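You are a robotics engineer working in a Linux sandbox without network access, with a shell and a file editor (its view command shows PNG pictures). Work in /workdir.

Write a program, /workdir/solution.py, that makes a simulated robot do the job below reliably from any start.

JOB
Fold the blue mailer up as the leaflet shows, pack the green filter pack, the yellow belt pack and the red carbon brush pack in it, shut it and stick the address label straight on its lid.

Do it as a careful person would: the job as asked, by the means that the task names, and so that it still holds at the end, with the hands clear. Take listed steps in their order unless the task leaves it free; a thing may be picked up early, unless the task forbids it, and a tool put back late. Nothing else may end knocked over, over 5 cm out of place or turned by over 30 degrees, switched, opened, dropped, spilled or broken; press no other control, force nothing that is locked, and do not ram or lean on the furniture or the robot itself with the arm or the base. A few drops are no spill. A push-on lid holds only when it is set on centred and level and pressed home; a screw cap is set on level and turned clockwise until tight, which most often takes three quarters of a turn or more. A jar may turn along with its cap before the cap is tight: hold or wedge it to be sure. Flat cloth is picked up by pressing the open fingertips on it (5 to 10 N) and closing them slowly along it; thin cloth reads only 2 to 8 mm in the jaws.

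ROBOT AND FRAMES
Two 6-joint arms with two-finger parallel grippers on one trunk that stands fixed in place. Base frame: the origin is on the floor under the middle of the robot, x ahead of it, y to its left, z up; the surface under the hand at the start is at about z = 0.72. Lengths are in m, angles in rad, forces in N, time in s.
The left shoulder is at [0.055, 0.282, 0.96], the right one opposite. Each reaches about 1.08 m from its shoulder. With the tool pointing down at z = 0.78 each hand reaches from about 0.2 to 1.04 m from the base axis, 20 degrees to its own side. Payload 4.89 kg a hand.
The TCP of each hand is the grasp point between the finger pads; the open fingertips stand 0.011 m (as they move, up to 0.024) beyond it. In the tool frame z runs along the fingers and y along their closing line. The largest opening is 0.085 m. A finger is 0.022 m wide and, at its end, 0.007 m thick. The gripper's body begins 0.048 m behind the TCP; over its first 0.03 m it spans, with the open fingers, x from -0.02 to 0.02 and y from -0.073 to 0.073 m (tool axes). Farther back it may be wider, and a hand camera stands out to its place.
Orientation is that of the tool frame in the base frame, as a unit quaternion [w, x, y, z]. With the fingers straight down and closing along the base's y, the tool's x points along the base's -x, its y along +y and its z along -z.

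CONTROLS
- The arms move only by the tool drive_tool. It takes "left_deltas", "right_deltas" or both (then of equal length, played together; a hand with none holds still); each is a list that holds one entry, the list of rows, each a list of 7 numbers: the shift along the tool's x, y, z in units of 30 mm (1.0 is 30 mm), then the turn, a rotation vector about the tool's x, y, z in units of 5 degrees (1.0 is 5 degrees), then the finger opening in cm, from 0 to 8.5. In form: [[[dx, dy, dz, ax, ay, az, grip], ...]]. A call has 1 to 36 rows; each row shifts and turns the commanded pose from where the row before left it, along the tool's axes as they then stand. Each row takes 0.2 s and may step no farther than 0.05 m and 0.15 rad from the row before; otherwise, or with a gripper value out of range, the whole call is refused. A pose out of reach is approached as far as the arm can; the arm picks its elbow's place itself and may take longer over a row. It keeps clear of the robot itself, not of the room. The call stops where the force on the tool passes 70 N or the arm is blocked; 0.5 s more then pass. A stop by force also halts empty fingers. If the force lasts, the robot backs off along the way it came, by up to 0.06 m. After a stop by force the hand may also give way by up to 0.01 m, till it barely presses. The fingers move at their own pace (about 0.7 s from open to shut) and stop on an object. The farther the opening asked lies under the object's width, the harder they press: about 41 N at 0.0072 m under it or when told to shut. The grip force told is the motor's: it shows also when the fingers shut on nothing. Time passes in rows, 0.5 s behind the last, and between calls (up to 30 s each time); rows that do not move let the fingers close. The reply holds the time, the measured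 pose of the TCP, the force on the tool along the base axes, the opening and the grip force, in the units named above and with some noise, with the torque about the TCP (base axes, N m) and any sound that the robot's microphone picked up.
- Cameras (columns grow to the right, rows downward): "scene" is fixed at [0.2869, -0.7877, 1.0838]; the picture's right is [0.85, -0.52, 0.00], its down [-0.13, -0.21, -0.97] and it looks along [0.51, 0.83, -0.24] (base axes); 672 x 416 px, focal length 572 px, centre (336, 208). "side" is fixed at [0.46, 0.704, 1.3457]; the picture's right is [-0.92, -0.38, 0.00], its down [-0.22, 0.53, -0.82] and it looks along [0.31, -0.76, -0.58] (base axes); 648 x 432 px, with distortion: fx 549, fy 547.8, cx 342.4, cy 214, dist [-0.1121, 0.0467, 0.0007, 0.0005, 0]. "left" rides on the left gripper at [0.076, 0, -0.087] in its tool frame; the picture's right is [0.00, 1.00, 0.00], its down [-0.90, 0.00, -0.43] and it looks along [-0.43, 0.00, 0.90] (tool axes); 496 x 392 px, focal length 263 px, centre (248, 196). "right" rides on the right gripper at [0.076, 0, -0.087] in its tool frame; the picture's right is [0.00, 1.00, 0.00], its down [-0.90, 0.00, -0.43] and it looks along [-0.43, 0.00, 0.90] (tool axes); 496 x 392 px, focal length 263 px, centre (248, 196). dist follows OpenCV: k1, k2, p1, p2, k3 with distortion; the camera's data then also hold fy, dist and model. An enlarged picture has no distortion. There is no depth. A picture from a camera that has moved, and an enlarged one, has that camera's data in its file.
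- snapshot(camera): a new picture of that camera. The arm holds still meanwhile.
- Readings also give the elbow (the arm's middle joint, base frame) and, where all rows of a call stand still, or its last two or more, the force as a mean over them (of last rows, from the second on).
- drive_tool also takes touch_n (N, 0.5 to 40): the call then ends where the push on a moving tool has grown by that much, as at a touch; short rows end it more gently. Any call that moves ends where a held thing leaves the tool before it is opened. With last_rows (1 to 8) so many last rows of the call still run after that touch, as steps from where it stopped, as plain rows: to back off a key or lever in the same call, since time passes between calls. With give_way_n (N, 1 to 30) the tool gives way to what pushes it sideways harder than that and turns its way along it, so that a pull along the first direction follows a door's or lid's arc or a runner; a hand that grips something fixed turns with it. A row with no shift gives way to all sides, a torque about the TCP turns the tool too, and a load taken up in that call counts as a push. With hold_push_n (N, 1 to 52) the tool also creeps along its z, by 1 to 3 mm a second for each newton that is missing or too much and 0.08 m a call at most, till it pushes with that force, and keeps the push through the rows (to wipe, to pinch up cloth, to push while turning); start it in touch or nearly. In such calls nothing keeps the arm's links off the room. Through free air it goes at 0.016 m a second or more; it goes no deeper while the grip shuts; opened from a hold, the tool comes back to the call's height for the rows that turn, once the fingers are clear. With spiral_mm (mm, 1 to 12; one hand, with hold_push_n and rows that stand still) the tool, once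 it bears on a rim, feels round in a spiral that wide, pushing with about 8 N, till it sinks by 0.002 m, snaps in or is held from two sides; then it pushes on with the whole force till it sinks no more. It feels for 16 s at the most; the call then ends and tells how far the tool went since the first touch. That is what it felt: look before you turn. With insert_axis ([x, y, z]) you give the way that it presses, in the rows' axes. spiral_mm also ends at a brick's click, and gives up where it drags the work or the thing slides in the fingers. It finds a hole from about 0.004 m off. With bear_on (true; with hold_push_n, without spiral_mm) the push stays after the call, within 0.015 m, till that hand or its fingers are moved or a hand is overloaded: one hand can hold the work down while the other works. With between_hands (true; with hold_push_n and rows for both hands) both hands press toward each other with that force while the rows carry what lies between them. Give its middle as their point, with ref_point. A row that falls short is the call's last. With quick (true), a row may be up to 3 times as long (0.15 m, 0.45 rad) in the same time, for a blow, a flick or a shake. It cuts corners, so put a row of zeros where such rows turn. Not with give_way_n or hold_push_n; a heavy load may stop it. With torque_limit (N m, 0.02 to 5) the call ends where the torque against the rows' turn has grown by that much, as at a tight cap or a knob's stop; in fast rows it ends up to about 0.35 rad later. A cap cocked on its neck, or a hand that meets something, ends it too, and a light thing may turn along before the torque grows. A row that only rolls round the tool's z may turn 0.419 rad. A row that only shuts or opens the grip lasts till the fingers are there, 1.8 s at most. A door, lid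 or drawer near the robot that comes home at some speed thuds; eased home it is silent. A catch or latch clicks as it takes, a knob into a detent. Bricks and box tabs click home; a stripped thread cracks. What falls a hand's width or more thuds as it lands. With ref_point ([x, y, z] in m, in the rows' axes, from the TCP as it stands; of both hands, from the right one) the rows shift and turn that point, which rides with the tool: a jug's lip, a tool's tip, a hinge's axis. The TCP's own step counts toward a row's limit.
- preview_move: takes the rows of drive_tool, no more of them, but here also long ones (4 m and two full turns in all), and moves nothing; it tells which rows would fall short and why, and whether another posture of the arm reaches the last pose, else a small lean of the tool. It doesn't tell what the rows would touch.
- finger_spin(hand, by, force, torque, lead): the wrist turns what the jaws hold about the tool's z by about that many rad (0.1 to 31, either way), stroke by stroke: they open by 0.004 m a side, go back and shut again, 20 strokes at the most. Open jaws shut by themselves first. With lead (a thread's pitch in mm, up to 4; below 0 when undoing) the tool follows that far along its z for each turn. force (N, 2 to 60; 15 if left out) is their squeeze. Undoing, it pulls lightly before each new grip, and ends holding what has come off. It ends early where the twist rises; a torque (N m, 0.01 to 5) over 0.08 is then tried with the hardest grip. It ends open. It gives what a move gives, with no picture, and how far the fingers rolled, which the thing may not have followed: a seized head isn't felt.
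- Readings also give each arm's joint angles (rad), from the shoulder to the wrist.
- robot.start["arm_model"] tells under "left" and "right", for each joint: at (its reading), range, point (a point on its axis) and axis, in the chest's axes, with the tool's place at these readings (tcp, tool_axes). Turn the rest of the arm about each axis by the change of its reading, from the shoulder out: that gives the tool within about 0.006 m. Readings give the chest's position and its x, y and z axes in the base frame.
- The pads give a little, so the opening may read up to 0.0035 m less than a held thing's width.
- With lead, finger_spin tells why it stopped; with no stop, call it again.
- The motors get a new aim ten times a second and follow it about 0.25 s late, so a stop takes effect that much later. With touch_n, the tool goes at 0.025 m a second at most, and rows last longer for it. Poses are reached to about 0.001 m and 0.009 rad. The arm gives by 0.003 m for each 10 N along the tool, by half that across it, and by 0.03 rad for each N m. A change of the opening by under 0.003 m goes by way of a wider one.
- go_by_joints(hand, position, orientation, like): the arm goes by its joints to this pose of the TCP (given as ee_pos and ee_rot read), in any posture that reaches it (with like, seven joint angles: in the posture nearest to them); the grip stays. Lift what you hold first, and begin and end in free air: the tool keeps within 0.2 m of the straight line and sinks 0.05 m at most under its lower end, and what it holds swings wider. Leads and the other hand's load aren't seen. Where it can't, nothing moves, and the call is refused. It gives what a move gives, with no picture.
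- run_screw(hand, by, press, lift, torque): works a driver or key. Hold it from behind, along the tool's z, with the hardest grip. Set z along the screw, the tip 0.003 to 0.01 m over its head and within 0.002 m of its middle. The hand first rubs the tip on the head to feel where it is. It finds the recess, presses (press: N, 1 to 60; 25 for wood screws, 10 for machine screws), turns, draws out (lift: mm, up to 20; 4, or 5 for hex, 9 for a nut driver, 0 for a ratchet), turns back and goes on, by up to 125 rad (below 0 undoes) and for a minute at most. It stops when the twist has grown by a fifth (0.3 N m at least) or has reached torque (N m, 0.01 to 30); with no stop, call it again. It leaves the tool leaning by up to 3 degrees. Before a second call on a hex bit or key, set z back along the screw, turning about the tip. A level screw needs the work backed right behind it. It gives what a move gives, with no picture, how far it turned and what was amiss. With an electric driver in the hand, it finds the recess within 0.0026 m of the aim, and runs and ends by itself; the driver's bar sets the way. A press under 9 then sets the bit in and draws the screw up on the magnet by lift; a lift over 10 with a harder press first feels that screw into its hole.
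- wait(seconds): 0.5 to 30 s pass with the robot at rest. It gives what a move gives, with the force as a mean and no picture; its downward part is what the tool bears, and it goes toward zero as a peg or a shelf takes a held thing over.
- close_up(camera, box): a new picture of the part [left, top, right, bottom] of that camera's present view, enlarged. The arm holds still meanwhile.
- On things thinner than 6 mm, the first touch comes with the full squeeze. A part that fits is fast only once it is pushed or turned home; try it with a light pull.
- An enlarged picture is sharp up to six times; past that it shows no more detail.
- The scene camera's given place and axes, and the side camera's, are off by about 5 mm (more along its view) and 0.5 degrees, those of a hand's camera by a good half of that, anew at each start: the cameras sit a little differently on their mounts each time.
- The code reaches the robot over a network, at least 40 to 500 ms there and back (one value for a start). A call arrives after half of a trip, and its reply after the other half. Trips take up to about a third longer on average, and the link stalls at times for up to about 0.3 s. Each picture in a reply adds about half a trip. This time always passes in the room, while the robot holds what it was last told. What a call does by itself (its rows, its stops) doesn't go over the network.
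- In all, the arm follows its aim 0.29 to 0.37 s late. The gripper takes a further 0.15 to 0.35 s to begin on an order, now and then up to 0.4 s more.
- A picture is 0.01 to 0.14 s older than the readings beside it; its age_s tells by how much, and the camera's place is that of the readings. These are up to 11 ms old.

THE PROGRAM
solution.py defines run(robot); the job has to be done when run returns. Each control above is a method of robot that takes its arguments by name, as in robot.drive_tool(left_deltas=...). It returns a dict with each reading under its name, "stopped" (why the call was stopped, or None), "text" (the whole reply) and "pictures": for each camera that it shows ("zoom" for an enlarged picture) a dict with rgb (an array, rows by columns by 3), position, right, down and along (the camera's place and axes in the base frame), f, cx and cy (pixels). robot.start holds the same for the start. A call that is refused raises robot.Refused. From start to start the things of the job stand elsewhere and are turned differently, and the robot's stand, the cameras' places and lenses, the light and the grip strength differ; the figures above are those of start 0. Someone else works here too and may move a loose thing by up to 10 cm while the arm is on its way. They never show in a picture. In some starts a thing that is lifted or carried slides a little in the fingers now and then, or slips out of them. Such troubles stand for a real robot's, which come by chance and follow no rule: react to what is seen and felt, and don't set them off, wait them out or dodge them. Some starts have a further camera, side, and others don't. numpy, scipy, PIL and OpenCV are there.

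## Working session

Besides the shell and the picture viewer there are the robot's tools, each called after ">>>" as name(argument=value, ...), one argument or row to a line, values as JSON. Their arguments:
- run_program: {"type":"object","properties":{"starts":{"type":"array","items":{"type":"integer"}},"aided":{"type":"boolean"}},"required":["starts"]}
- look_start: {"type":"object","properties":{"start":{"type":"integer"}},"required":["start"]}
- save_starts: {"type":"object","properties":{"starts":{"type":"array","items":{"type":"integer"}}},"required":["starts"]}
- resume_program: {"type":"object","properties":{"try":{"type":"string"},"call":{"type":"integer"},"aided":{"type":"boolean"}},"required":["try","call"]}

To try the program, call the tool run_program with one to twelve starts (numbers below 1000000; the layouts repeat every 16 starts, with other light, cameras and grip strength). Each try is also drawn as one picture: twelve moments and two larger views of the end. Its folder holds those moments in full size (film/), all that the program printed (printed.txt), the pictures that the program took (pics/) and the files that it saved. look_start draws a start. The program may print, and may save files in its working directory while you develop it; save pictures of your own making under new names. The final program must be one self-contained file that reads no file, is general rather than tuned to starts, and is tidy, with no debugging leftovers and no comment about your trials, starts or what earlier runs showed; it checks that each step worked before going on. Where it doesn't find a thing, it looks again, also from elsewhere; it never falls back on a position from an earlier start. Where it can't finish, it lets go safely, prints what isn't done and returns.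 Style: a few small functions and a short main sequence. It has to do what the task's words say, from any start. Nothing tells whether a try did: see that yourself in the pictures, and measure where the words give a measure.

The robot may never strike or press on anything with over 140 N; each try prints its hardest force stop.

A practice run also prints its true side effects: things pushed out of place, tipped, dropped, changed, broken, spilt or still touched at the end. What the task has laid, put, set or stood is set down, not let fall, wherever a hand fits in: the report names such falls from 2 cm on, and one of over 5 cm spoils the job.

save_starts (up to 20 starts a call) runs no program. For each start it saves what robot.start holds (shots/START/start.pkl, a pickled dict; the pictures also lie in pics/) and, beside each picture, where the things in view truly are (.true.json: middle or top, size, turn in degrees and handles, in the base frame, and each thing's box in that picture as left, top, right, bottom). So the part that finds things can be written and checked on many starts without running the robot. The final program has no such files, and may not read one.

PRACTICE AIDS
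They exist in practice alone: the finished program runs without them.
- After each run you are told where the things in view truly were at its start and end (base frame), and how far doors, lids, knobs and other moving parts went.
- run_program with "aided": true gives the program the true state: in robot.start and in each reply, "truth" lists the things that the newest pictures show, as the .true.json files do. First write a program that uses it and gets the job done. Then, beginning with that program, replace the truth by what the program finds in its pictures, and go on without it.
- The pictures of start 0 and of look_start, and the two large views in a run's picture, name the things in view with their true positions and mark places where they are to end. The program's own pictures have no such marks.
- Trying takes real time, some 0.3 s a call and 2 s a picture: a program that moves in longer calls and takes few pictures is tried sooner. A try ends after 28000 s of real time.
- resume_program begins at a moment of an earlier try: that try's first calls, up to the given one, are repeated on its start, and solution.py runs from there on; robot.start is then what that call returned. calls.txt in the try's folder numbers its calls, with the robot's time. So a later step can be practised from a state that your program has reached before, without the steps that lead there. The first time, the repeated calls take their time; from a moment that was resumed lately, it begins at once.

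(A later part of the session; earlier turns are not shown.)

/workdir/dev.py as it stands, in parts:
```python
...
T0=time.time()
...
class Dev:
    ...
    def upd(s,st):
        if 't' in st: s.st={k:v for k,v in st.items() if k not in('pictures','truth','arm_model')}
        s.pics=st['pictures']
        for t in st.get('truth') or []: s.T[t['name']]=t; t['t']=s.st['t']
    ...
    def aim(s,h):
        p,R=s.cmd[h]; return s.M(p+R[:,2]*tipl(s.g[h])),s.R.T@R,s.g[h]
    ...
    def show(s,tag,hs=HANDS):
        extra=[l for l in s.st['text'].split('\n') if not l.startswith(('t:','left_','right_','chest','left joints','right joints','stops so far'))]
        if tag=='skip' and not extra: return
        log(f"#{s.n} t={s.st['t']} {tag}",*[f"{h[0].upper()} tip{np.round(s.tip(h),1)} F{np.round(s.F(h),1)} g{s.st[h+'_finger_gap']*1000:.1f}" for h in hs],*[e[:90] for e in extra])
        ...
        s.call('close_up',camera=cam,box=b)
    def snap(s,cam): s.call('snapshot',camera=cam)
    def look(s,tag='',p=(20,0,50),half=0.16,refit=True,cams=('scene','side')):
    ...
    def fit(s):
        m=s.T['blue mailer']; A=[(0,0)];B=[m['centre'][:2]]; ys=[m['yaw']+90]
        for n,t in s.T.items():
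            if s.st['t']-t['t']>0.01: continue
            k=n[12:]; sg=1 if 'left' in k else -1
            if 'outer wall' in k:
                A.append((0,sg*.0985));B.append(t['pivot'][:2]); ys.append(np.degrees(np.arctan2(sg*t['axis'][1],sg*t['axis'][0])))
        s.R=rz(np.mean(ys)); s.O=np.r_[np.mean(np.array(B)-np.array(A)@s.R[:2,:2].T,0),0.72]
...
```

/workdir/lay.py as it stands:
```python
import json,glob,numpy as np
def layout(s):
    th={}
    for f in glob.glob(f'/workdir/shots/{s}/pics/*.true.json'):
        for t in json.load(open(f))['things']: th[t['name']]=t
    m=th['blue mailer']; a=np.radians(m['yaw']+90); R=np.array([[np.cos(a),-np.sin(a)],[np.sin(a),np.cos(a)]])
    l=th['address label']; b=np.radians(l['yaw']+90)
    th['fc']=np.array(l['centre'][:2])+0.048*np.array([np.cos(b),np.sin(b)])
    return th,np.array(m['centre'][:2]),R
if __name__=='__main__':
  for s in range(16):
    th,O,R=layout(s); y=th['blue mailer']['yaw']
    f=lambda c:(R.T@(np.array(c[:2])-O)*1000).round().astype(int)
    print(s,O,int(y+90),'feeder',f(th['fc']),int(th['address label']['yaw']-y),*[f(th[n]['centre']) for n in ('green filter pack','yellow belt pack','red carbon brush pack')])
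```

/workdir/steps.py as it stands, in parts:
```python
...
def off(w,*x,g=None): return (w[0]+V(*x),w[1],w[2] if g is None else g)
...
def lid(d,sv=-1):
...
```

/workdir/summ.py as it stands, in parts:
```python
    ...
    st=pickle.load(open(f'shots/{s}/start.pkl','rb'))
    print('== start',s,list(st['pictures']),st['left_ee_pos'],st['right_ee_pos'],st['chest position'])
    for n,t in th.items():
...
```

View /tmp/m.png

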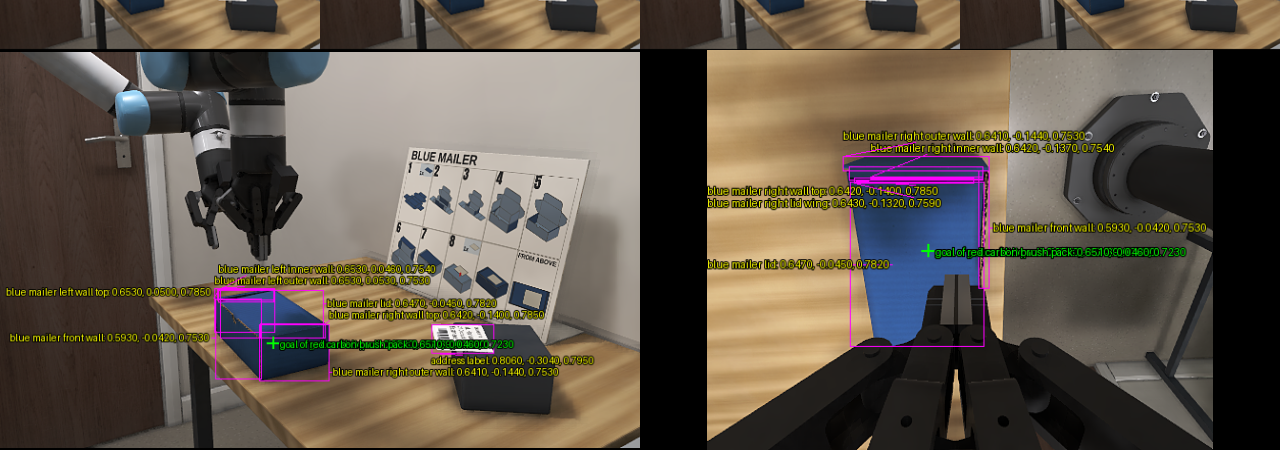

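```bash
mkdir -p /workdir/src; cd /workdir/src; cat > a_base.py <<'E'
"""Fold the blue mailer, pack it, shut it and stick the address label on its lid.

Lengths are in mm, angles in degrees. A pose is that of the fingertips. Unless another frame
is given it is in the mailer's frame: origin on the table under the middle of its floor,
u toward the lid, v to the left, z up. A side is +1 for left and -1 for right.
"""
import re
from typing import NamedTuple

import cv2
import numpy as np
from scipy.ndimage import map_coordinates
from scipy.spatial.transform import Rotation

LEFT, RIGHT = 1, -1
SIDES = (LEFT, RIGHT)
HAND = {LEFT: "left", RIGHT: "right"}
TABLE_HEIGHT = 720.0
ramp = np.interp


class Trouble(Exception):
    """A step has not worked."""


# ---------------------------------------------------------------- geometry

def vec(*values):
    return np.array(values, float)


def sin(angle):
    return np.sin(np.radians(angle))


def cos(angle):
    return np.cos(np.radians(angle))


def rot_u(a):
    return np.array([[1, 0, 0], [0, cos(a), -sin(a)], [0, sin(a), cos(a)]])


def rot_v(a):
    return np.array([[cos(a), 0, sin(a)], [0, 1, 0], [-sin(a), 0, cos(a)]])


def rot_z(a):
    return np.array([[cos(a), -sin(a), 0], [sin(a), cos(a), 0], [0, 0, 1]])


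def wrap(angle, period=360):
    return (angle + period / 2) % period - period / 2


def span(start, end, step):
    return np.linspace(start, end, int(np.ceil(abs(end - start) / step)) + 1)


def lean(u=0, v=0, roll=0):
    """Tool axes: fingers down, rolled about the vertical, the wrist leaning toward +u and +v."""
    return rot_u(-v) @ rot_v(u) @ rot_z(roll) @ np.diag([-1.0, 1.0, -1.0])


def finger_reach(gap):
    """How far the fingertips stand beyond the TCP."""
    return ramp(gap, [0, 20, 40, 60, 85], [23.8, 23.8, 22.4, 19, 10.7])


class Pose(NamedTuple):
    tip: np.ndarray
    axes: np.ndarray
    gap: float = 0
    step: float = 45  # the longest row on the way here

    def by(self, u, v, z):
        return self._replace(tip=self.tip + (u, v, z))

    def back(self, length):
        return self._replace(tip=self.tip - length * self.axes[:, 2])

    def open(self, gap):
        return self._replace(gap=gap)

    def slow(self, step):
        return self._replace(step=step)

    def turned(self, centre, turn):
        return self._replace(tip=centre + turn @ (self.tip - centre), axes=turn @ self.axes)

    def tcp(self):
        return self.back(finger_reach(self.gap)).tip


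class Frame(NamedTuple):
    """An upright frame, given in the robot's base frame."""
    x: float
    y: float
    z: float
    yaw: float

    def world(self, points):
        return np.asarray(points) @ rot_z(self.yaw).T + self[:3]

    def local(self, points):
        return (np.asarray(points) - self[:3]) @ rot_z(self.yaw)

    def shifted(self, u, v, z=0, yaw=0):
        return Frame(*self.world((u, v, z)), self.yaw + yaw)

    def world_pose(self, pose):
        return pose._replace(tip=self.world(pose.tip), axes=rot_z(self.yaw) @ pose.axes)

    def local_pose(self, pose):
        return pose._replace(tip=self.local(pose.tip), axes=rot_z(-self.yaw) @ pose.axes)


# ---------------------------------------------------------------- the things of the job

CARD = 3.0
WALL_U, WALL_V, RIM = 53.7, 98.5, 66.7  # creases round the floor, height of the walls
PACKS = {"green": (82, 50, 18), "red": (58, 36, 18), "yellow": (86, 42, 17)}
LABEL, FEEDER, FEEDER_OFFSET = (70, 90), (118, 120, 75), 48


def rectangle(u0, u1, v0, v1):
    return [(u0, v0), (u1, v0), (u1, v1), (u0, v1)]


def anticlockwise(outline):
    points = np.array(outline, np.float32)
    points = points if cv2.contourArea(points, oriented=True) > 0 else points[::-1]
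    return np.c_[points, np.zeros(len(points))]


def cut_blank():
    """Each panel of the flat blank: its parent, its crease (0: at u, 1: at v), its outline."""
    ear = np.array([(57.3, 95.7), (57.3, 141), (61, 144.7), (99, 144.7), (113.5, 120), (114.7, 95.7)])
    wing = np.array([(120, 87.5), (126, 105), (137, 120), (163, 142.5), (194.5, 142.5), (214, 87.5)])
    tuck = [(221.5, -83), (261, -83), (274, -78), (279, -65), (279, 65), (274, 78), (261, 83), (221.5, 83)]
    panels = {"floor": (None, 0, 0, rectangle(-WALL_U, WALL_U, -WALL_V, WALL_V)),
              "front": ("floor", 0, -WALL_U, rectangle(-116.7, -WALL_U, -95.7, 95.7)),
              "back": ("floor", 0, WALL_U, rectangle(WALL_U, 117.5, -95.7, 95.7)),
              "lid": ("back", 0, 117.5, rectangle(117.5, 221.5, -87.5, 87.5)),
              "tuck": ("lid", 0, 221.5, tuck)}
    for s, name in HAND.items():
        panels[name + " front ear"] = ("front", 1, s * 95.7, ear * (-1, s))
        panels[name + " back ear"] = ("back", 1, s * 95.7, ear * (1, s))
        panels[name + " wing"] = ("lid", 1, s * 87.5, wing * (1, s))
        panels[name + " outer"] = ("floor", 1, s * WALL_V, rectangle(-55.3, 55.3, s * WALL_V, s * 162.2))
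        panels[name + " top"] = (name + " outer", 1, s * 162.2, rectangle(-51, 51, s * 162.2, s * 168.8))
        panels[name + " inner"] = (name + " top", 1, s * 168.8, rectangle(-48.3, 48.3, s * 168.8, s * 230.5))
    return {name: (*panel[:3], anticlockwise(panel[3])) for name, panel in panels.items()}


PANELS = cut_blank()


def folded(angles):
    """Turn and shift that bring each panel's middle plane from the flat blank to its place."""
    places = {None: (np.eye(3), vec(0, 0, CARD / 2))}
    for name, (parent, axis, at, _) in PANELS.items():
        angle = angles.get(name, 0) * np.sign(at)
        turn, pivot = rot_u(angle) if axis else rot_v(-angle), np.eye(3)[axis] * at
        outer, shift = places[parent]
        places[name] = outer @ turn, outer @ (pivot - turn @ pivot) + shift
    return places


def mailer_faces(angles):
    places, half = folded(angles), vec(0, 0, CARD / 2)
    return [face @ places[name][0].T + places[name][1] for name, (*_, outline) in PANELS.items()
            for face in (outline + half, outline[::-1] - half)]


def flat_face(length, width):
    return anticlockwise(rectangle(-length / 2, length / 2, -width / 2, width / 2))


def block_faces(length, width, height):
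    foot = flat_face(length, width)
    top = foot + (0, 0, height)
    return [top] + [np.array([foot[i - 1], foot[i], top[i], top[i - 1]]) for i in range(4)]


def gripper_parts(gap):
    """Corners of convex pieces that enclose the two fingers and the body, from the fingertips."""
    def piece(sections):
        return np.array([(x, y, -h) for xs, ys, h in sections for x in xs for y in ys])
    inner, pad, link = gap / 2 - 1, (-12, 12), (-21, 21)
    parts = [piece([(pad, (inner, inner + 10), -2), (pad, (inner, inner + 18), 8), (pad, (inner, inner + 20), 42)]),
             piece([(link, (inner - 3, 36 + 0.42 * gap), 36), (link, (0, 66 + 0.13 * gap), 66), (link, (0, 70), 108)])]
    return parts + [part * (1, -1, 1) for part in parts] + [piece([((-56, 101), (-45, 45), h) for h in (88, 320)])]


E
cat > b_vision.py <<'E'
# ---------------------------------------------------------------- vision

COLOURS = {  # hue, how far off it may be, least and most saturation, least value
    "blue": (218, 22, 0.3, 1, 0.08), "green": (135, 45, 0.22, 1, 0.1), "red": (0, 15, 0.4, 1, 0.15),
    "yellow": (49, 12, 0.6, 1, 0.25), "white": (0, 180, 0, 0.2, 0.5)}
MOUNT_SPREAD = vec(3, 3, 3, 0.3, 0.3, 0.3)
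COARSE = 6


class View:
    """A hand camera's picture at twice its size, with what the grippers hide marked off."""

    def __init__(self, picture, side, mount, hands):
        self.side, self.mount = side, mount
        self.place = 1000 * np.array(picture["position"], float)
        self.axes = np.array([picture[key] for key in ("right", "down", "along")], float)
        self.focal, self.centre = 2 * picture["f"], 2 * vec(picture["cx"], picture["cy"]) - 0.5
        smooth = cv2.GaussianBlur(picture["rgb"].astype(np.float32) / 255, (0, 0), 0.6)
        self.rgb = cv2.resize(smooth, None, fx=2, fy=2)
        self.hsv = cv2.cvtColor(self.rgb, cv2.COLOR_RGB2HSV)
        self.seen = np.ones(self.rgb.shape[:2], np.uint8)
        for owner, pose in hands.items():
            for part in gripper_parts(pose.gap)[:4 if owner == side else None]:
                corners = self.project(pose.tip + part @ pose.axes.T).clip(-9999, 9999).astype(np.int32)
                cv2.fillConvexPoly(self.seen, cv2.convexHull(corners), 0)
        self.seen = cv2.erode(self.seen, np.ones((13, 13), np.uint8), borderValue=0)
        self.maps = {}

    def camera(self, mount=None):
        """Place and axes, put right for the way the camera sits on its mount."""
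        mount = self.mount if mount is None else mount
        return self.place + mount[:3] @ self.axes, Rotation.from_rotvec(np.radians(mount[3:])).as_matrix() @ self.axes

    def project(self, points, mount=None):
        place, axes = self.camera(mount)
        local = (points - place) @ axes.T
        return self.centre + self.focal * local[:, :2] / np.maximum(local[:, 2:], 10)

    def on_level(self, pixels, z):
        place, axes = self.camera()
        rays = np.c_[(pixels - self.centre) / self.focal, np.ones(len(pixels))] @ axes
        return place + rays * (z - place[2]) / np.minimum(rays[:, 2:], -0.05)

    def mask(self, colour):
        """Where the colour is, the distance to its border, and a coarse vote for or against it."""
        if colour not in self.maps:
            hue, slack, pale, strong, dark = COLOURS[colour]
            h, s, v = cv2.split(self.hsv)
            mask = ((abs(wrap(h - hue)) <= slack) & (s >= pale) & (s <= strong) & (v >= dark)).astype(np.uint8)
            mask = cv2.morphologyEx(mask, cv2.MORPH_CLOSE, cv2.getStructuringElement(cv2.MORPH_ELLIPSE, (9, 9)))
            if colour != "blue":
                cv2.drawContours(mask, cv2.findContours(mask, cv2.RETR_EXTERNAL, cv2.CHAIN_APPROX_NONE)[0], -1, 1, -1)
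            border = cv2.distanceTransform(1 - mask, cv2.DIST_L2, 5) - cv2.distanceTransform(mask, cv2.DIST_L2, 5)
            vote = cv2.blur((2.0 * mask - 1) * self.seen, (COARSE, COARSE))[::COARSE, ::COARSE]
            self.maps[colour] = mask, cv2.GaussianBlur(border, (0, 0), 1), vote
        return self.maps[colour]

    def patches(self, colour, z):
        """Middle, area and direction of each patch of the colour, taken to lie at the height z."""
        for contour in cv2.findContours(self.mask(colour)[0] * self.seen, cv2.RETR_EXTERNAL, cv2.CHAIN_APPROX_SIMPLE)[0]:
            if cv2.contourArea(contour) > 150:
                outline = self.on_level(contour[:, 0], z)[:, :2].astype(np.float32)
                middle, _, angle = cv2.minAreaRect(outline)
                yield middle, cv2.contourArea(outline), angle

    def draw(self, faces, shrink=1):
        """Silhouette of the faces, their corners in the picture, and which of them look this way."""
        corners = np.split(self.project(np.vstack(faces)), np.cumsum([len(face) for face in faces])[:-1])
        facing = [cv2.contourArea(polygon.astype(np.float32), oriented=True) < 0 for polygon in corners]
        canvas = np.zeros_like(self.seen[::shrink, ::shrink])
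        for polygon, shown in zip(corners, facing):
            if shown:
                cv2.fillPoly(canvas, [(polygon * 16 / shrink).astype(np.int32)], 1, shift=4)
        return canvas, corners, facing

    def outline(self, faces):
        """Weights that turn the faces' corners into points along the seen part of the silhouette."""
        canvas, corners, facing = self.draw(faces)
        first, weights = 0, []
        for polygon, shown in zip(corners, facing):
            for i in range(len(polygon) * shown):
                edge = polygon[i] - polygon[i - 1]
                length = np.hypot(*edge)
                share = (np.arange(4, min(length, 2000) - 3, 8) / max(length, 1))[:, None]
                points = polygon[i - 1] + share * edge
                beyond = sum(sample(canvas, points + vec(-edge[1], edge[0]) / max(length, 1) * out) for out in (3, 7, 11))
                share = share[(beyond == 0) & (sample(self.seen, points) > 0)]
                rows = np.zeros((len(share), sum(map(len, faces))))
                rows[:, [first + i, first + (i - 1) % len(polygon)]] = np.hstack([share, 1 - share])
                weights.append(rows)
            first += len(polygon)
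        return np.vstack(weights + [np.zeros((0, first))])


def sample(image, pixels, order=0, beyond="constant"):
    return map_coordinates(image, pixels.T[::-1], order=order, mode=beyond)


def placed(faces):
    """A shape whose four parameters are the frame that these faces stand in."""
    return lambda x: [Frame(*x).world(face) for face in faces]


def cover(views, colour, faces):
    """Coarse pixels of the silhouette that have the colour, less those that do not."""
    return sum((view.draw(faces, COARSE)[0] * view.mask(colour)[2]).sum() for view in views)


def climb(views, colour, shape, x, steps):
    """Step the parameters, ever more finely, while that covers the colour better."""
    x = np.array(x, float)
    best = cover(views, colour, shape(x))
    for scale in (4, 2, 1):
        moves = [sign * scale * row for row in np.diag(steps) if row.any() for sign in (1, -1)]
        for _ in range(15):
            score, k = max((cover(views, colour, shape(x + move)), k) for k, move in enumerate(moves))
            if score <= best:
                break
            best, x = score, x + moves[k]
    return best, x


def refine(views, colour, shape, x, spread, calibrate=False):
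    """Fit the shape's silhouette to the colour's border; also gives the share of it that matches.

    The spread tells how far each parameter may be off. With calibrate the mounts are fitted too.
    """
    n, mounts = len(x), {view.side: view.mount for view in views} if calibrate else {}
    guess = np.concatenate([x, [0], *mounts.values()])
    spread = np.concatenate([spread, [2], *[MOUNT_SPREAD] * len(mounts)])
    x = guess.copy()

    def misses(x):
        corners, trial = np.vstack(shape(x[:n])), dict(zip(mounts, x[n + 1:].reshape(-1, 6)))
        return np.concatenate([sample(view.mask(colour)[1], view.project(rim @ corners, trial.get(view.side)), 1, "nearest")
                               for view, rim in zip(views, rims)]) - x[n]

    for tolerance in (10, 5, 2.5, 1.5):
        rims = [view.outline(shape(x[:n])) for view in views]
        for _ in range(3):
            miss = misses(x)
            slopes = np.stack([(misses(x + 0.05 * row) - miss) / 0.05 for row in np.diag(spread)], 1)
            weighted = slopes.T / (1 + (miss / tolerance) ** 2) ** 2 / 9
            x -= spread * np.linalg.solve(weighted @ slopes + np.eye(len(x)), weighted @ miss + (x - guess) / spread)
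    for mount, fitted in zip(mounts.values(), x[n + 1:].reshape(-1, 6)):
        mount[:] = fitted
    return x[:n], np.count_nonzero(abs(misses(x)) < 3) / max(len(miss), 12)


def find(views, colour, faces, z, areas, turns, allowed=lambda frame: True):
    """Frames, the best first, in which the faces explain a patch of the colour."""
    shape, top, found = placed(faces), z + np.vstack(faces)[:, 2].max(), []
    for view in views:
        for middle, area, angle in view.patches(colour, top):
            if areas[0] < area < areas[1] and allowed(Frame(*middle, z, angle)):
                step = np.sqrt(areas[1]) / 60
                fits = [climb(views, colour, shape, (*middle, z, angle + turn), (step, step, 0, 2)) for turn in turns]
                found.append(max(fits, key=lambda fit: fit[0]))
    for _, x in sorted(found, key=lambda fit: -fit[0]):
        x, match = refine(views, colour, shape, x, (10, 10, 0.5, 10))
        if match > 0.55:
            yield Frame(*x[:3], wrap(x[3]))


def find_blank(views):
    return next(find(views, "blue", mailer_faces({}), TABLE_HEIGHT, (15000, 150000), range(0, 360, 45)), None)


def find_pack(views, colour, z, allowed):
    length, width, height = PACKS[colour]
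    areas = (0.3 * length * width, 2.5 * length * width)
    return next(find(views, colour, block_faces(length, width, height), z, areas, (0, 90), allowed), None)


def find_label(views, z, allowed):
    """The label's frame on its feeder, u from the free edge toward the dark feeder."""
    area = LABEL[0] * LABEL[1]
    for frame in find(views, "white", [flat_face(*LABEL)], z, (0.4 * area, 1.6 * area), (0, 90), allowed):
        for label in (frame, frame.shifted(0, 0, 0, 180)):
            top = label.world([(u, v, 0) for u in span(44, 90, 8) for v in span(-45, 45, 10)])
            dark = [sample(view.hsv[..., 2], pixels)[sample(view.seen, pixels) > 0] < 0.4
                    for view in views for pixels in [view.project(top)]]
            if np.concatenate(dark + [np.zeros(3)]).mean() > 0.7:
                return label._replace(yaw=wrap(label.yaw))
    return None


def find_table_edge(views, box):
    """A frame on the table's edge before the blank, u pointing onto the table."""
    warmth = [np.maximum(view.rgb[..., 0] - view.rgb[..., 2], 0) for view in views]
    depths = span(-280, -40, 2)
    grid = np.array([(u, v, 0) for u in depths for v in span(-400, 400, 10)])

    def drop(turn):
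        total = 0
        for view, warm in zip(views, warmth):
            pixels = view.project(box.shifted(0, 0, 0, turn).world(grid))
            wood, seen = (sample(image, pixels).reshape(len(depths), -1) for image in (warm, view.seen))
            total = total + ((wood[2:] - wood[:-2]) * seen[2:] * seen[:-2]).sum(1)
        return total.max(), depths[total.argmax() + 1], turn

    strength, depth, turn = max(map(drop, span(-48, 48, 0.5)))
    if strength < 3:
        raise Trouble("the table's edge was not found")
    return box.shifted(0, 0, 0, turn).shifted(depth, 0)


E
cat > c_motion.py <<'E'
# ---------------------------------------------------------------- motion

ROW_TURN = 0.14


def stepped(start, path):
    """The path cut into poses that lie one row apart."""
    poses = []
    for end in path:
        turn = Rotation.from_matrix(start.axes.T @ end.axes).as_rotvec()
        shift = end.tcp() - start.tcp()
        count = int(max(1, np.ceil(np.linalg.norm(shift) / end.step), np.ceil(np.linalg.norm(turn) / ROW_TURN)))
        for share in np.arange(1, count + 1) / count:
            axes = start.axes @ Rotation.from_rotvec(turn * share).as_matrix()
            poses.append(end._replace(tip=start.tcp() + shift * share + axes[:, 2] * finger_reach(end.gap), axes=axes))
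        start = end
    return poses


def rows_for(start, poses):
    rows = []
    for a, b in zip([start] + poses, poses):
        turn = Rotation.from_matrix(a.axes.T @ b.axes).as_rotvec(degrees=True)
        rows.append([float(x) for x in (*a.axes.T @ (b.tcp() - a.tcp()) / 30, *turn / 5, b.gap / 10)])
    return rows


class Cell:
    """The robot, and what is known about the things before it."""

    def __init__(self, robot):
        self.robot, self.reading, self.heard = robot, robot.start, ""
        self.aim = {side: self.hand(side) for side in SIDES}
        self.mounts = {side: np.zeros(6) for side in SIDES}
        self.box = self.table = self.label = None
        self.angles, self.packs = {}, {}

    def gap(self, side):
        return float(np.clip(1000 * self.reading[HAND[side] + "_finger_gap"], 0, 85))

    def force(self, side):
        return np.array(self.reading[HAND[side] + "_ft_force"], float)

    def hand(self, side, gap=None):
        """The measured pose in the base frame."""
        gap = self.gap(side) if gap is None else gap
        axes = Rotation.from_quat(np.roll(self.reading[HAND[side] + "_ee_rot"], -1)).as_matrix()
        return Pose(1000 * np.array(self.reading[HAND[side] + "_ee_pos"]) + axes[:, 2] * finger_reach(gap), axes, gap)

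    def where(self, side, frame=None):
        return (frame or self.box).local_pose(self.aim[side]).slow(45)

    def settle(self, *sides):
        """Take the measured pose as the commanded one: after a stop, or in free air."""
        for side in sides:
            self.aim[side] = self.hand(side, self.aim[side].gap)

    def move(self, side, *path, **options):
        return self.move_both({side: path}, **options)

    def move_both(self, paths, frame=None, rest=0, **options):
        """Follow the paths together and rest for some rows; False if a touch has ended it."""
        paths = {side: [(frame or self.box).world_pose(pose) for pose in path] for side, path in paths.items()}
        for _ in range(12):
            paths = {side: stepped(self.aim[side], path) for side, path in paths.items()}
            count, rest = max(map(len, paths.values())) + rest, 0
            paths = {side: path + path[-1:] * (count - len(path)) for side, path in paths.items()}
            rows = {HAND[side] + "_deltas": [rows_for(self.aim[side], path[:36])] for side, path in paths.items()}
            self.reading = self.robot.drive_tool(**rows, **options)
            self.heard += "".join(line for line in self.reading["text"].splitlines() if line.startswith("heard"))
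            stop = self.reading["stopped"] or ""
            row = re.search(r"row (\d+)", stop)
            done = int(row[1]) if row else min(count, 36)
            self.aim.update({side: path[done - 1] for side, path in paths.items()})
            if stop:
                self.settle(*paths)
                if "as much as was asked" in stop:
                    return False
                if "left the tool" not in stop:
                    self.settle(*SIDES)
                    raise Trouble(stop)
                done -= 1
            if done == count:
                return True
            paths = {side: path[done:] for side, path in paths.items()}
        raise Trouble("a move was stopped again and again")

    def views(self, *sides, pictures=None):
        hands = {side: self.hand(side) for side in SIDES}
        return [View((pictures or self.robot.snapshot(camera=HAND[side])["pictures"])[HAND[side]], side, self.mounts[side], hands)
                for side in sides]

    def look_from(self, poses, frame=None):
        self.move_both({side: [pose] for side, pose in poses.items()}, frame, rest=1)
        self.settle(*poses)
        return self.views(*poses)


E
cat > d_survey.py <<'E'
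# ---------------------------------------------------------------- looking round

def lookout(side, which=0):
    """Places over the table from which a hand's camera sees the mailer and its own side."""
    tip, axes = [((-20, 185, 255), (0, 12, 0)), ((20, 170, 250), (0, 8, -90)), ((70, 260, 270), (-25, 0, 0)),
                 ((-70, 330, 300), (-10, -10, 0))][which]
    return Pose(vec(*tip) * (1, side, 1), lean(axes[0], side * axes[1], side * axes[2]), 85)


def look_round(cell, which, frame):
    return cell.look_from({side: lookout(side, which) for side in SIDES}, frame)


def on_table(cell):
    def allowed(frame):
        u, v, _ = cell.table.local(frame[:3])
        return -10 < u < 520 and abs(v) < 540
    return allowed


def survey(cell):
    """Find the blank, the table's edge and the loose things, and calibrate the hand cameras."""
    views = cell.views(*SIDES, pictures=cell.robot.start["pictures"])
    ahead = Frame((cell.aim[LEFT].tip[0] + cell.aim[RIGHT].tip[0]) / 2, 0, TABLE_HEIGHT, 0)
    for which in (0, 2, 3, None):
        cell.box = find_blank(views)
        if cell.box:
            break
        if which is None:
            raise Trouble("the mailer was not found")
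        views = look_round(cell, which, ahead)
    near = look_round(cell, 0, cell.box._replace(yaw=np.clip(cell.box.yaw, -15, 15)))
    cell.table = find_table_edge(near, cell.box)
    square = cell.box._replace(yaw=cell.table.yaw)
    views = near + look_round(cell, 1, square) + look_round(cell, 2, square)
    x, match = refine(views, "blue", placed(mailer_faces({})), cell.box, (10, 10, 5, 5), calibrate=True)
    if match < 0.7:
        raise Trouble("the mailer does not lie as it was first seen")
    cell.box = Frame(*x)
    cell.table = find_table_edge(near, cell.box)
    cell.label = find_label(views, cell.box.z + FEEDER[2], on_table(cell))
    cell.packs = {colour: find_pack(views, colour, cell.box.z, on_table(cell)) for colour in PACKS}


E
cat > z_main.py <<'E'
JOB = [("find the things", survey)]


def run(robot):
    cell = Cell(robot)
    for name, step in JOB:
        step(cell)
E
cat > ../devfoot.py <<'E'

# ======== development harness (not part of the final program)
import pickle, glob, time, sys, traceback
np.set_printoptions(precision=1, suppress=True, linewidth=200)
LOG = open('log.txt', 'w'); T0 = time.time()
def log(*a): print(*a, file=LOG); LOG.flush()
def short(n): return ''.join(w[0] for w in n.split()).upper()+('g' if 'wing' in n else '')
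class Spy:
    def __init__(s, robot):
        s.r = robot; s.start = robot.start; s.Refused = robot.Refused; s.n = 0; s.T = {}; s.cell = None; s.t = 0; s.shots = 0; s.truth(robot.start)
    def truth(s, st):
        for t in st.get('truth') or []: s.T[t['name']] = t; t['n'] = s.n
    def __getattr__(s, name):
        def call(**k):
            out = getattr(s.r, name)(**k); s.n += 1; s.truth(out); c = s.cell
            fr = [f for f in traceback.extract_stack()[:-1] if f.name not in ('move', 'move_both', 'look_from', 'views', '<listcomp>', '<lambda>', '<dictcomp>')]
            tag = f'{fr[-2].name}>{fr[-1].name}:{fr[-1].lineno}'
            if name == 'snapshot':
                pickle.dump(dict(picture=out['pictures'][k['camera']], reading={a: b for a, b in c.reading.items() if a not in ('pictures', 'truth', 'arm_model')}, truth=out.get('truth'), state=state(c), tag=tag, camera=k['camera']), open(f'snap_{s.n:03d}.pkl', 'wb'))
            if 't' in out:
                old = c.reading; c.reading = out; s.t = out['t']
                extra = [l[:110] for l in out['text'].split('\n') if not l.startswith(('t:', 'left_', 'right_', 'chest', 'left joints', 'right joints', 'stops so far'))]
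                f = c.box or Frame(0, 0, 720, 0)
                log(f"#{s.n} t={out['t']:.0f} {tag}", *[f"{HAND[h][0].upper()}{f.local(c.hand(h).tip)} F{rot_z(-f.yaw)@c.force(h)} g{c.gap(h):.1f}" for h in SIDES if HAND[h]+'_deltas' in k or np.linalg.norm(c.force(h)) > 6], *extra)
                c.reading = old
            return out
        return call
    def report(s, what=''):
        c = s.cell; m = s.T.get('blue mailer'); o = f'   == {what} #{s.n} real {time.time()-T0:.0f} box {np.array(c.box) if c.box else None} ' + ' '.join(f'{short(k)}={v:.0f}' for k, v in c.angles.items())
        if m and c.box:
            o += f"\n      TRUE off {c.box.local(np.array(m['centre'])*1000)-(0,0,1.5)} yaw {wrap(m['yaw']+90-c.box.yaw):.1f} tilt {m['tilt']} " + ' '.join(sorted(f"{short(n[12:])}={t['now']:.0f}" for n, t in s.T.items() if 'now' in t and s.n-t['n'] < 2 and abs(t['now']) > 2.5))
        log(o)
def state(c): return pickle.loads(pickle.dumps({k: plain(v) for k, v in c.__dict__.items() if k not in ('robot', 'reading')}))
def plain(v):
    if isinstance(v, (Frame, Pose)): return (type(v).__name__, tuple(v))
    if isinstance(v, dict): return {k: plain(x) for k, x in v.items()}
    return v
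def unplain(v):
    if isinstance(v, tuple) and len(v) == 2 and isinstance(v[0], str) and v[0] in ('Frame', 'Pose'): return globals()[v[0]](*v[1])
    if isinstance(v, dict): return {k: unplain(x) for k, x in v.items()}
    return v
def run(robot):
    global SPY
    SPY = spy = Spy(robot); marks = {}; first = 0
    if RESUME:
        marks = pickle.load(open(glob.glob(f'/workdir/runs/{RESUME[0]:03d}*/marks.pkl')[0], 'rb')); first = RESUME[1]
        cell = Cell.__new__(Cell); spy.n, st, cell.reading = marks[first]; cell.__dict__.update(unplain(st)); cell.robot = spy
    else: cell = Cell(spy)
    spy.cell = cell
    for i, (name, step) in list(enumerate(JOB))[first:LAST]:
        marks[i] = (spy.n, state(cell), {a: b for a, b in cell.reading.items() if a not in ('pictures', 'truth', 'arm_model')}); pickle.dump(marks, open('marks.pkl', 'wb'))
        log(f'STEP {i} {name} (call {spy.n})')
        try: step(cell)
        except Exception:
            log('FAILED', traceback.format_exc()[-900:]); spy.report('failed'); spy.snapshot(camera='left'); spy.snapshot(camera='right'); spy.report('failed'); print('failed at', i, name); return
        spy.report(name)
    marks[LAST or len(JOB)] = (spy.n, state(cell), {a: b for a, b in cell.reading.items() if a not in ('pictures', 'truth', 'arm_model')}); pickle.dump(marks, open('marks.pkl', 'wb'))
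    extra(cell, spy)
def extra(cell, spy): pass
E
cat > ../build.sh <<'E'
# build.sh [LAST [RESUME]] : dev solution.py; main.py is the tidy program. /workdir/extra.py is appended when there
cd /workdir; cat src/*.py > main.py; (cat main.py devfoot.py; echo "LAST=${1:-None}; RESUME=${2:-None}"; cat extra.py 2>/dev/null) > solution.py; python3 -m py_compile solution.py
E
chmod +x ../build.sh; cd ..; ./build.sh
cat > t_start.py <<'E'
import pickle,time,sys
from main import *
from lay import layout
np.set_printoptions(precision=1,suppress=True,linewidth=200)
class R: pass
for s in map(int,sys.argv[1:]):
    r=R(); r.start=pickle.load(open(f'shots/{s}/start.pkl','rb')); c=Cell(r); t=time.time()
    v=c.views(*SIDES,pictures=r.start['pictures']); b=find_blank(v); th,O,_=layout(s); t1=time.time()-t
    if not b: print(s,'none'); continue
    c.table=find_table_edge(v,b)
    l=find_label(v,795,on_table(c)); tl=th['address label']
    print(s,f'{t1:.1f}s',b.local([*O*1000,720]),round(wrap(th['blue mailer']['yaw']+90-b.yaw),1),'edge',np.array(c.table),'label',l and (l.local(np.array(tl['centre'])*1000),round(wrap(tl['yaw']+90-l.yaw),1)),
      [p and p.local(np.array(th[n]['centre'])*1000)[:2] for n in ('green filter pack','red carbon brush pack','yellow belt pack') for p in [find_pack(v,n.split()[0],720,on_table(c))]],f'{time.time()-t:.1f}s',flush=True)
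E
timeout 550 python3 t_start.py $(seq 0 15)
```

```text
0 2.2s [-0.1  2.  -0.1] 0.7 edge [560.1 -42.7 720.1  -0.2] label (array([-2.3,  1.8, -0. ]), np.float64(0.3)) [array([-3.8,  1.2]), array([ 3.3, -1.3]), array([-3.7,  4.5])] 3.7s
1 1.6s [-0.   1.3  0.3] 0.8 edge [607.5 -12.4 719.7  -0.8] label (array([-2.5,  0.9, -0. ]), np.float64(-0.2)) [array([-1.9,  2.1]), array([-2.2,  2.3]), array([7.2, 1.2])] 3.0s
2 2.1s [ 1.3 -1.1  0. ] 0.3 edge [606.6  59.2 720.    0.2] label (array([-7.5,  0.3, -0. ]), np.float64(-0.4)) [array([-1.3,  1.7]), None, array([0.9, 3.3])] 3.6s
3 2.0s [-6.1  0.1  0.1] -0.0 edge [562.5  23.7 719.9  -0.5] label None [array([ 0.6, -4.2]), None, array([ 3.4, -4.1])] 3.1s
4 2.0s [ 1.3 -3.7  0.1] 0.7 edge [554.4 -71.  719.9  -0.2] label None [array([1.1, 6.1]), array([-4.5,  4.2]), array([1., 7.])] 3.4s
5 2.0s [-1.  -3.8  0. ] -0.3 edge [558.  -99.  720.    0.3] label (array([-3.7,  1.6, -0. ]), np.float64(0.0)) [array([ 0.3, -4.2]), None, array([3.3, 1.6])] 3.4s
6 2.3s [ 1.3 -1.3  0.3] -0.4 edge [558.8  45.9 719.7   0.9] label (array([-0.6, -1.4, -0. ]), np.float64(0.2)) [array([-0.3, -4.4]), array([ 6., -0.]), array([-4.1, -3.1])] 3.7s
7 2.0s [-1.8 -3.9  0.4] 0.5 edge [510.1  64.6 719.6  -0.5] label (array([-0.7, -1.9,  0. ]), np.float64(1.1)) [array([-2.4, -4.3]), array([0.3, 6.9]), array([-1.5, -7.3])] 3.6s
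8 2.8s [1.3 0.9 0.1] -0.4 edge [651.6  54.5 719.9  -0.1] label (array([-6.1, -4.5,  0. ]), np.float64(-179.4)) [array([-1.9,  3.6]), array([-2.6, -2.5]), array([-2.9,  0.4])] 4.5s
9 2.0s [-3.3 -0.5  0.1] 0.6 edge [612.4 -53.  719.9  -0.1] label (array([-3.8, -2.3, -0. ]), np.float64(0.4)) [array([ 3.9, -0.8]), None, array([-0.3, -7.7])] 3.4s
10 1.8s [1.3 2.4 0.3] 0.5 edge [607.   17.1 719.7   0.5] label (array([4.8, 0.2, 0. ]), np.float64(-0.2)) [array([ 2.5, -0.1]), array([ 2. , -2.5]), array([ 3.5, -1.1])] 3.5s
11 2.1s [-6.3  2.6  0.4] -0.2 edge [ 566.  -196.5  719.6   45.2] label None [None, array([-0.1,  2.2]), array([-0.6, -0.6])] 3.5s
12 1.9s [ 1.3 -2.5  0.3] -0.3 edge [ 478.5 -254.1  719.7   44.8] label None [array([-0.7, -0.5]), None, array([-3.3,  1.5])] 2.9s
13 1.8s [1.2 4.  0.1] 0.2 edge [603.   -4.7 719.9  -0.7] label None [array([ 3.1, -2.3]), array([0.7, 0.7]), array([-3.7,  5.3])] 3.2s
14 1.9s [ 2.9 -1.9  0. ] 0.5 edge [554.7  99.1 720.   -0. ] label None [array([-1. , -0.5]), array([-0.5,  0.3]), array([-3.8,  0.6])] 3.4s
15 2.0s [-3.1  0.7  0.2] -0.1 edge [614.1 -55.4 719.8  -0.4] label (array([-1.5,  2.9,  0. ]), np.float64(-0.3)) [array([-3.3,  2.5]), None, array([-3.9,  1.2])] 3.1s
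```

```bash
cd /workdir
cat > extra.py <<'E'
def extra(cell, spy):
    T=spy.T; l=cell.label; tl=T.get('address label')
    log('mounts',cell.mounts[1][:3],(cell.mounts[1][3:]*10),cell.mounts[-1][:3],(cell.mounts[-1][3:]*10),'table',np.array(cell.table))
    log('label',l and (l.local(np.array(tl['centre'])*1000),round(float(wrap(tl['yaw']+90-l.yaw)),1)),[p and p.local(np.array(T[n]['centre'])*1000)[:2] for n in ('green filter pack','red carbon brush pack','yellow belt pack') for p in [cell.packs[n.split()[0]]]])
    c=spy.start['pictures']['scene']; P=cell.table.world((500,0,150))/1000-c['position']; z=P@c['along']; u=c['cx']+c['f']*(P@c['right'])/z; v=c['cy']+c['f']*(P@c['down'])/z; H,W=c['rgb'].shape[:2]; k=c['f']*0.24/z
    spy.close_up(camera='scene',box=[int(max(0,u-k*1.2)),int(max(0,v-k*.8)),int(min(W,u+k*1.2)),int(min(H,v+k*.8))])
E
./build.sh
```

```text
(no output)
```

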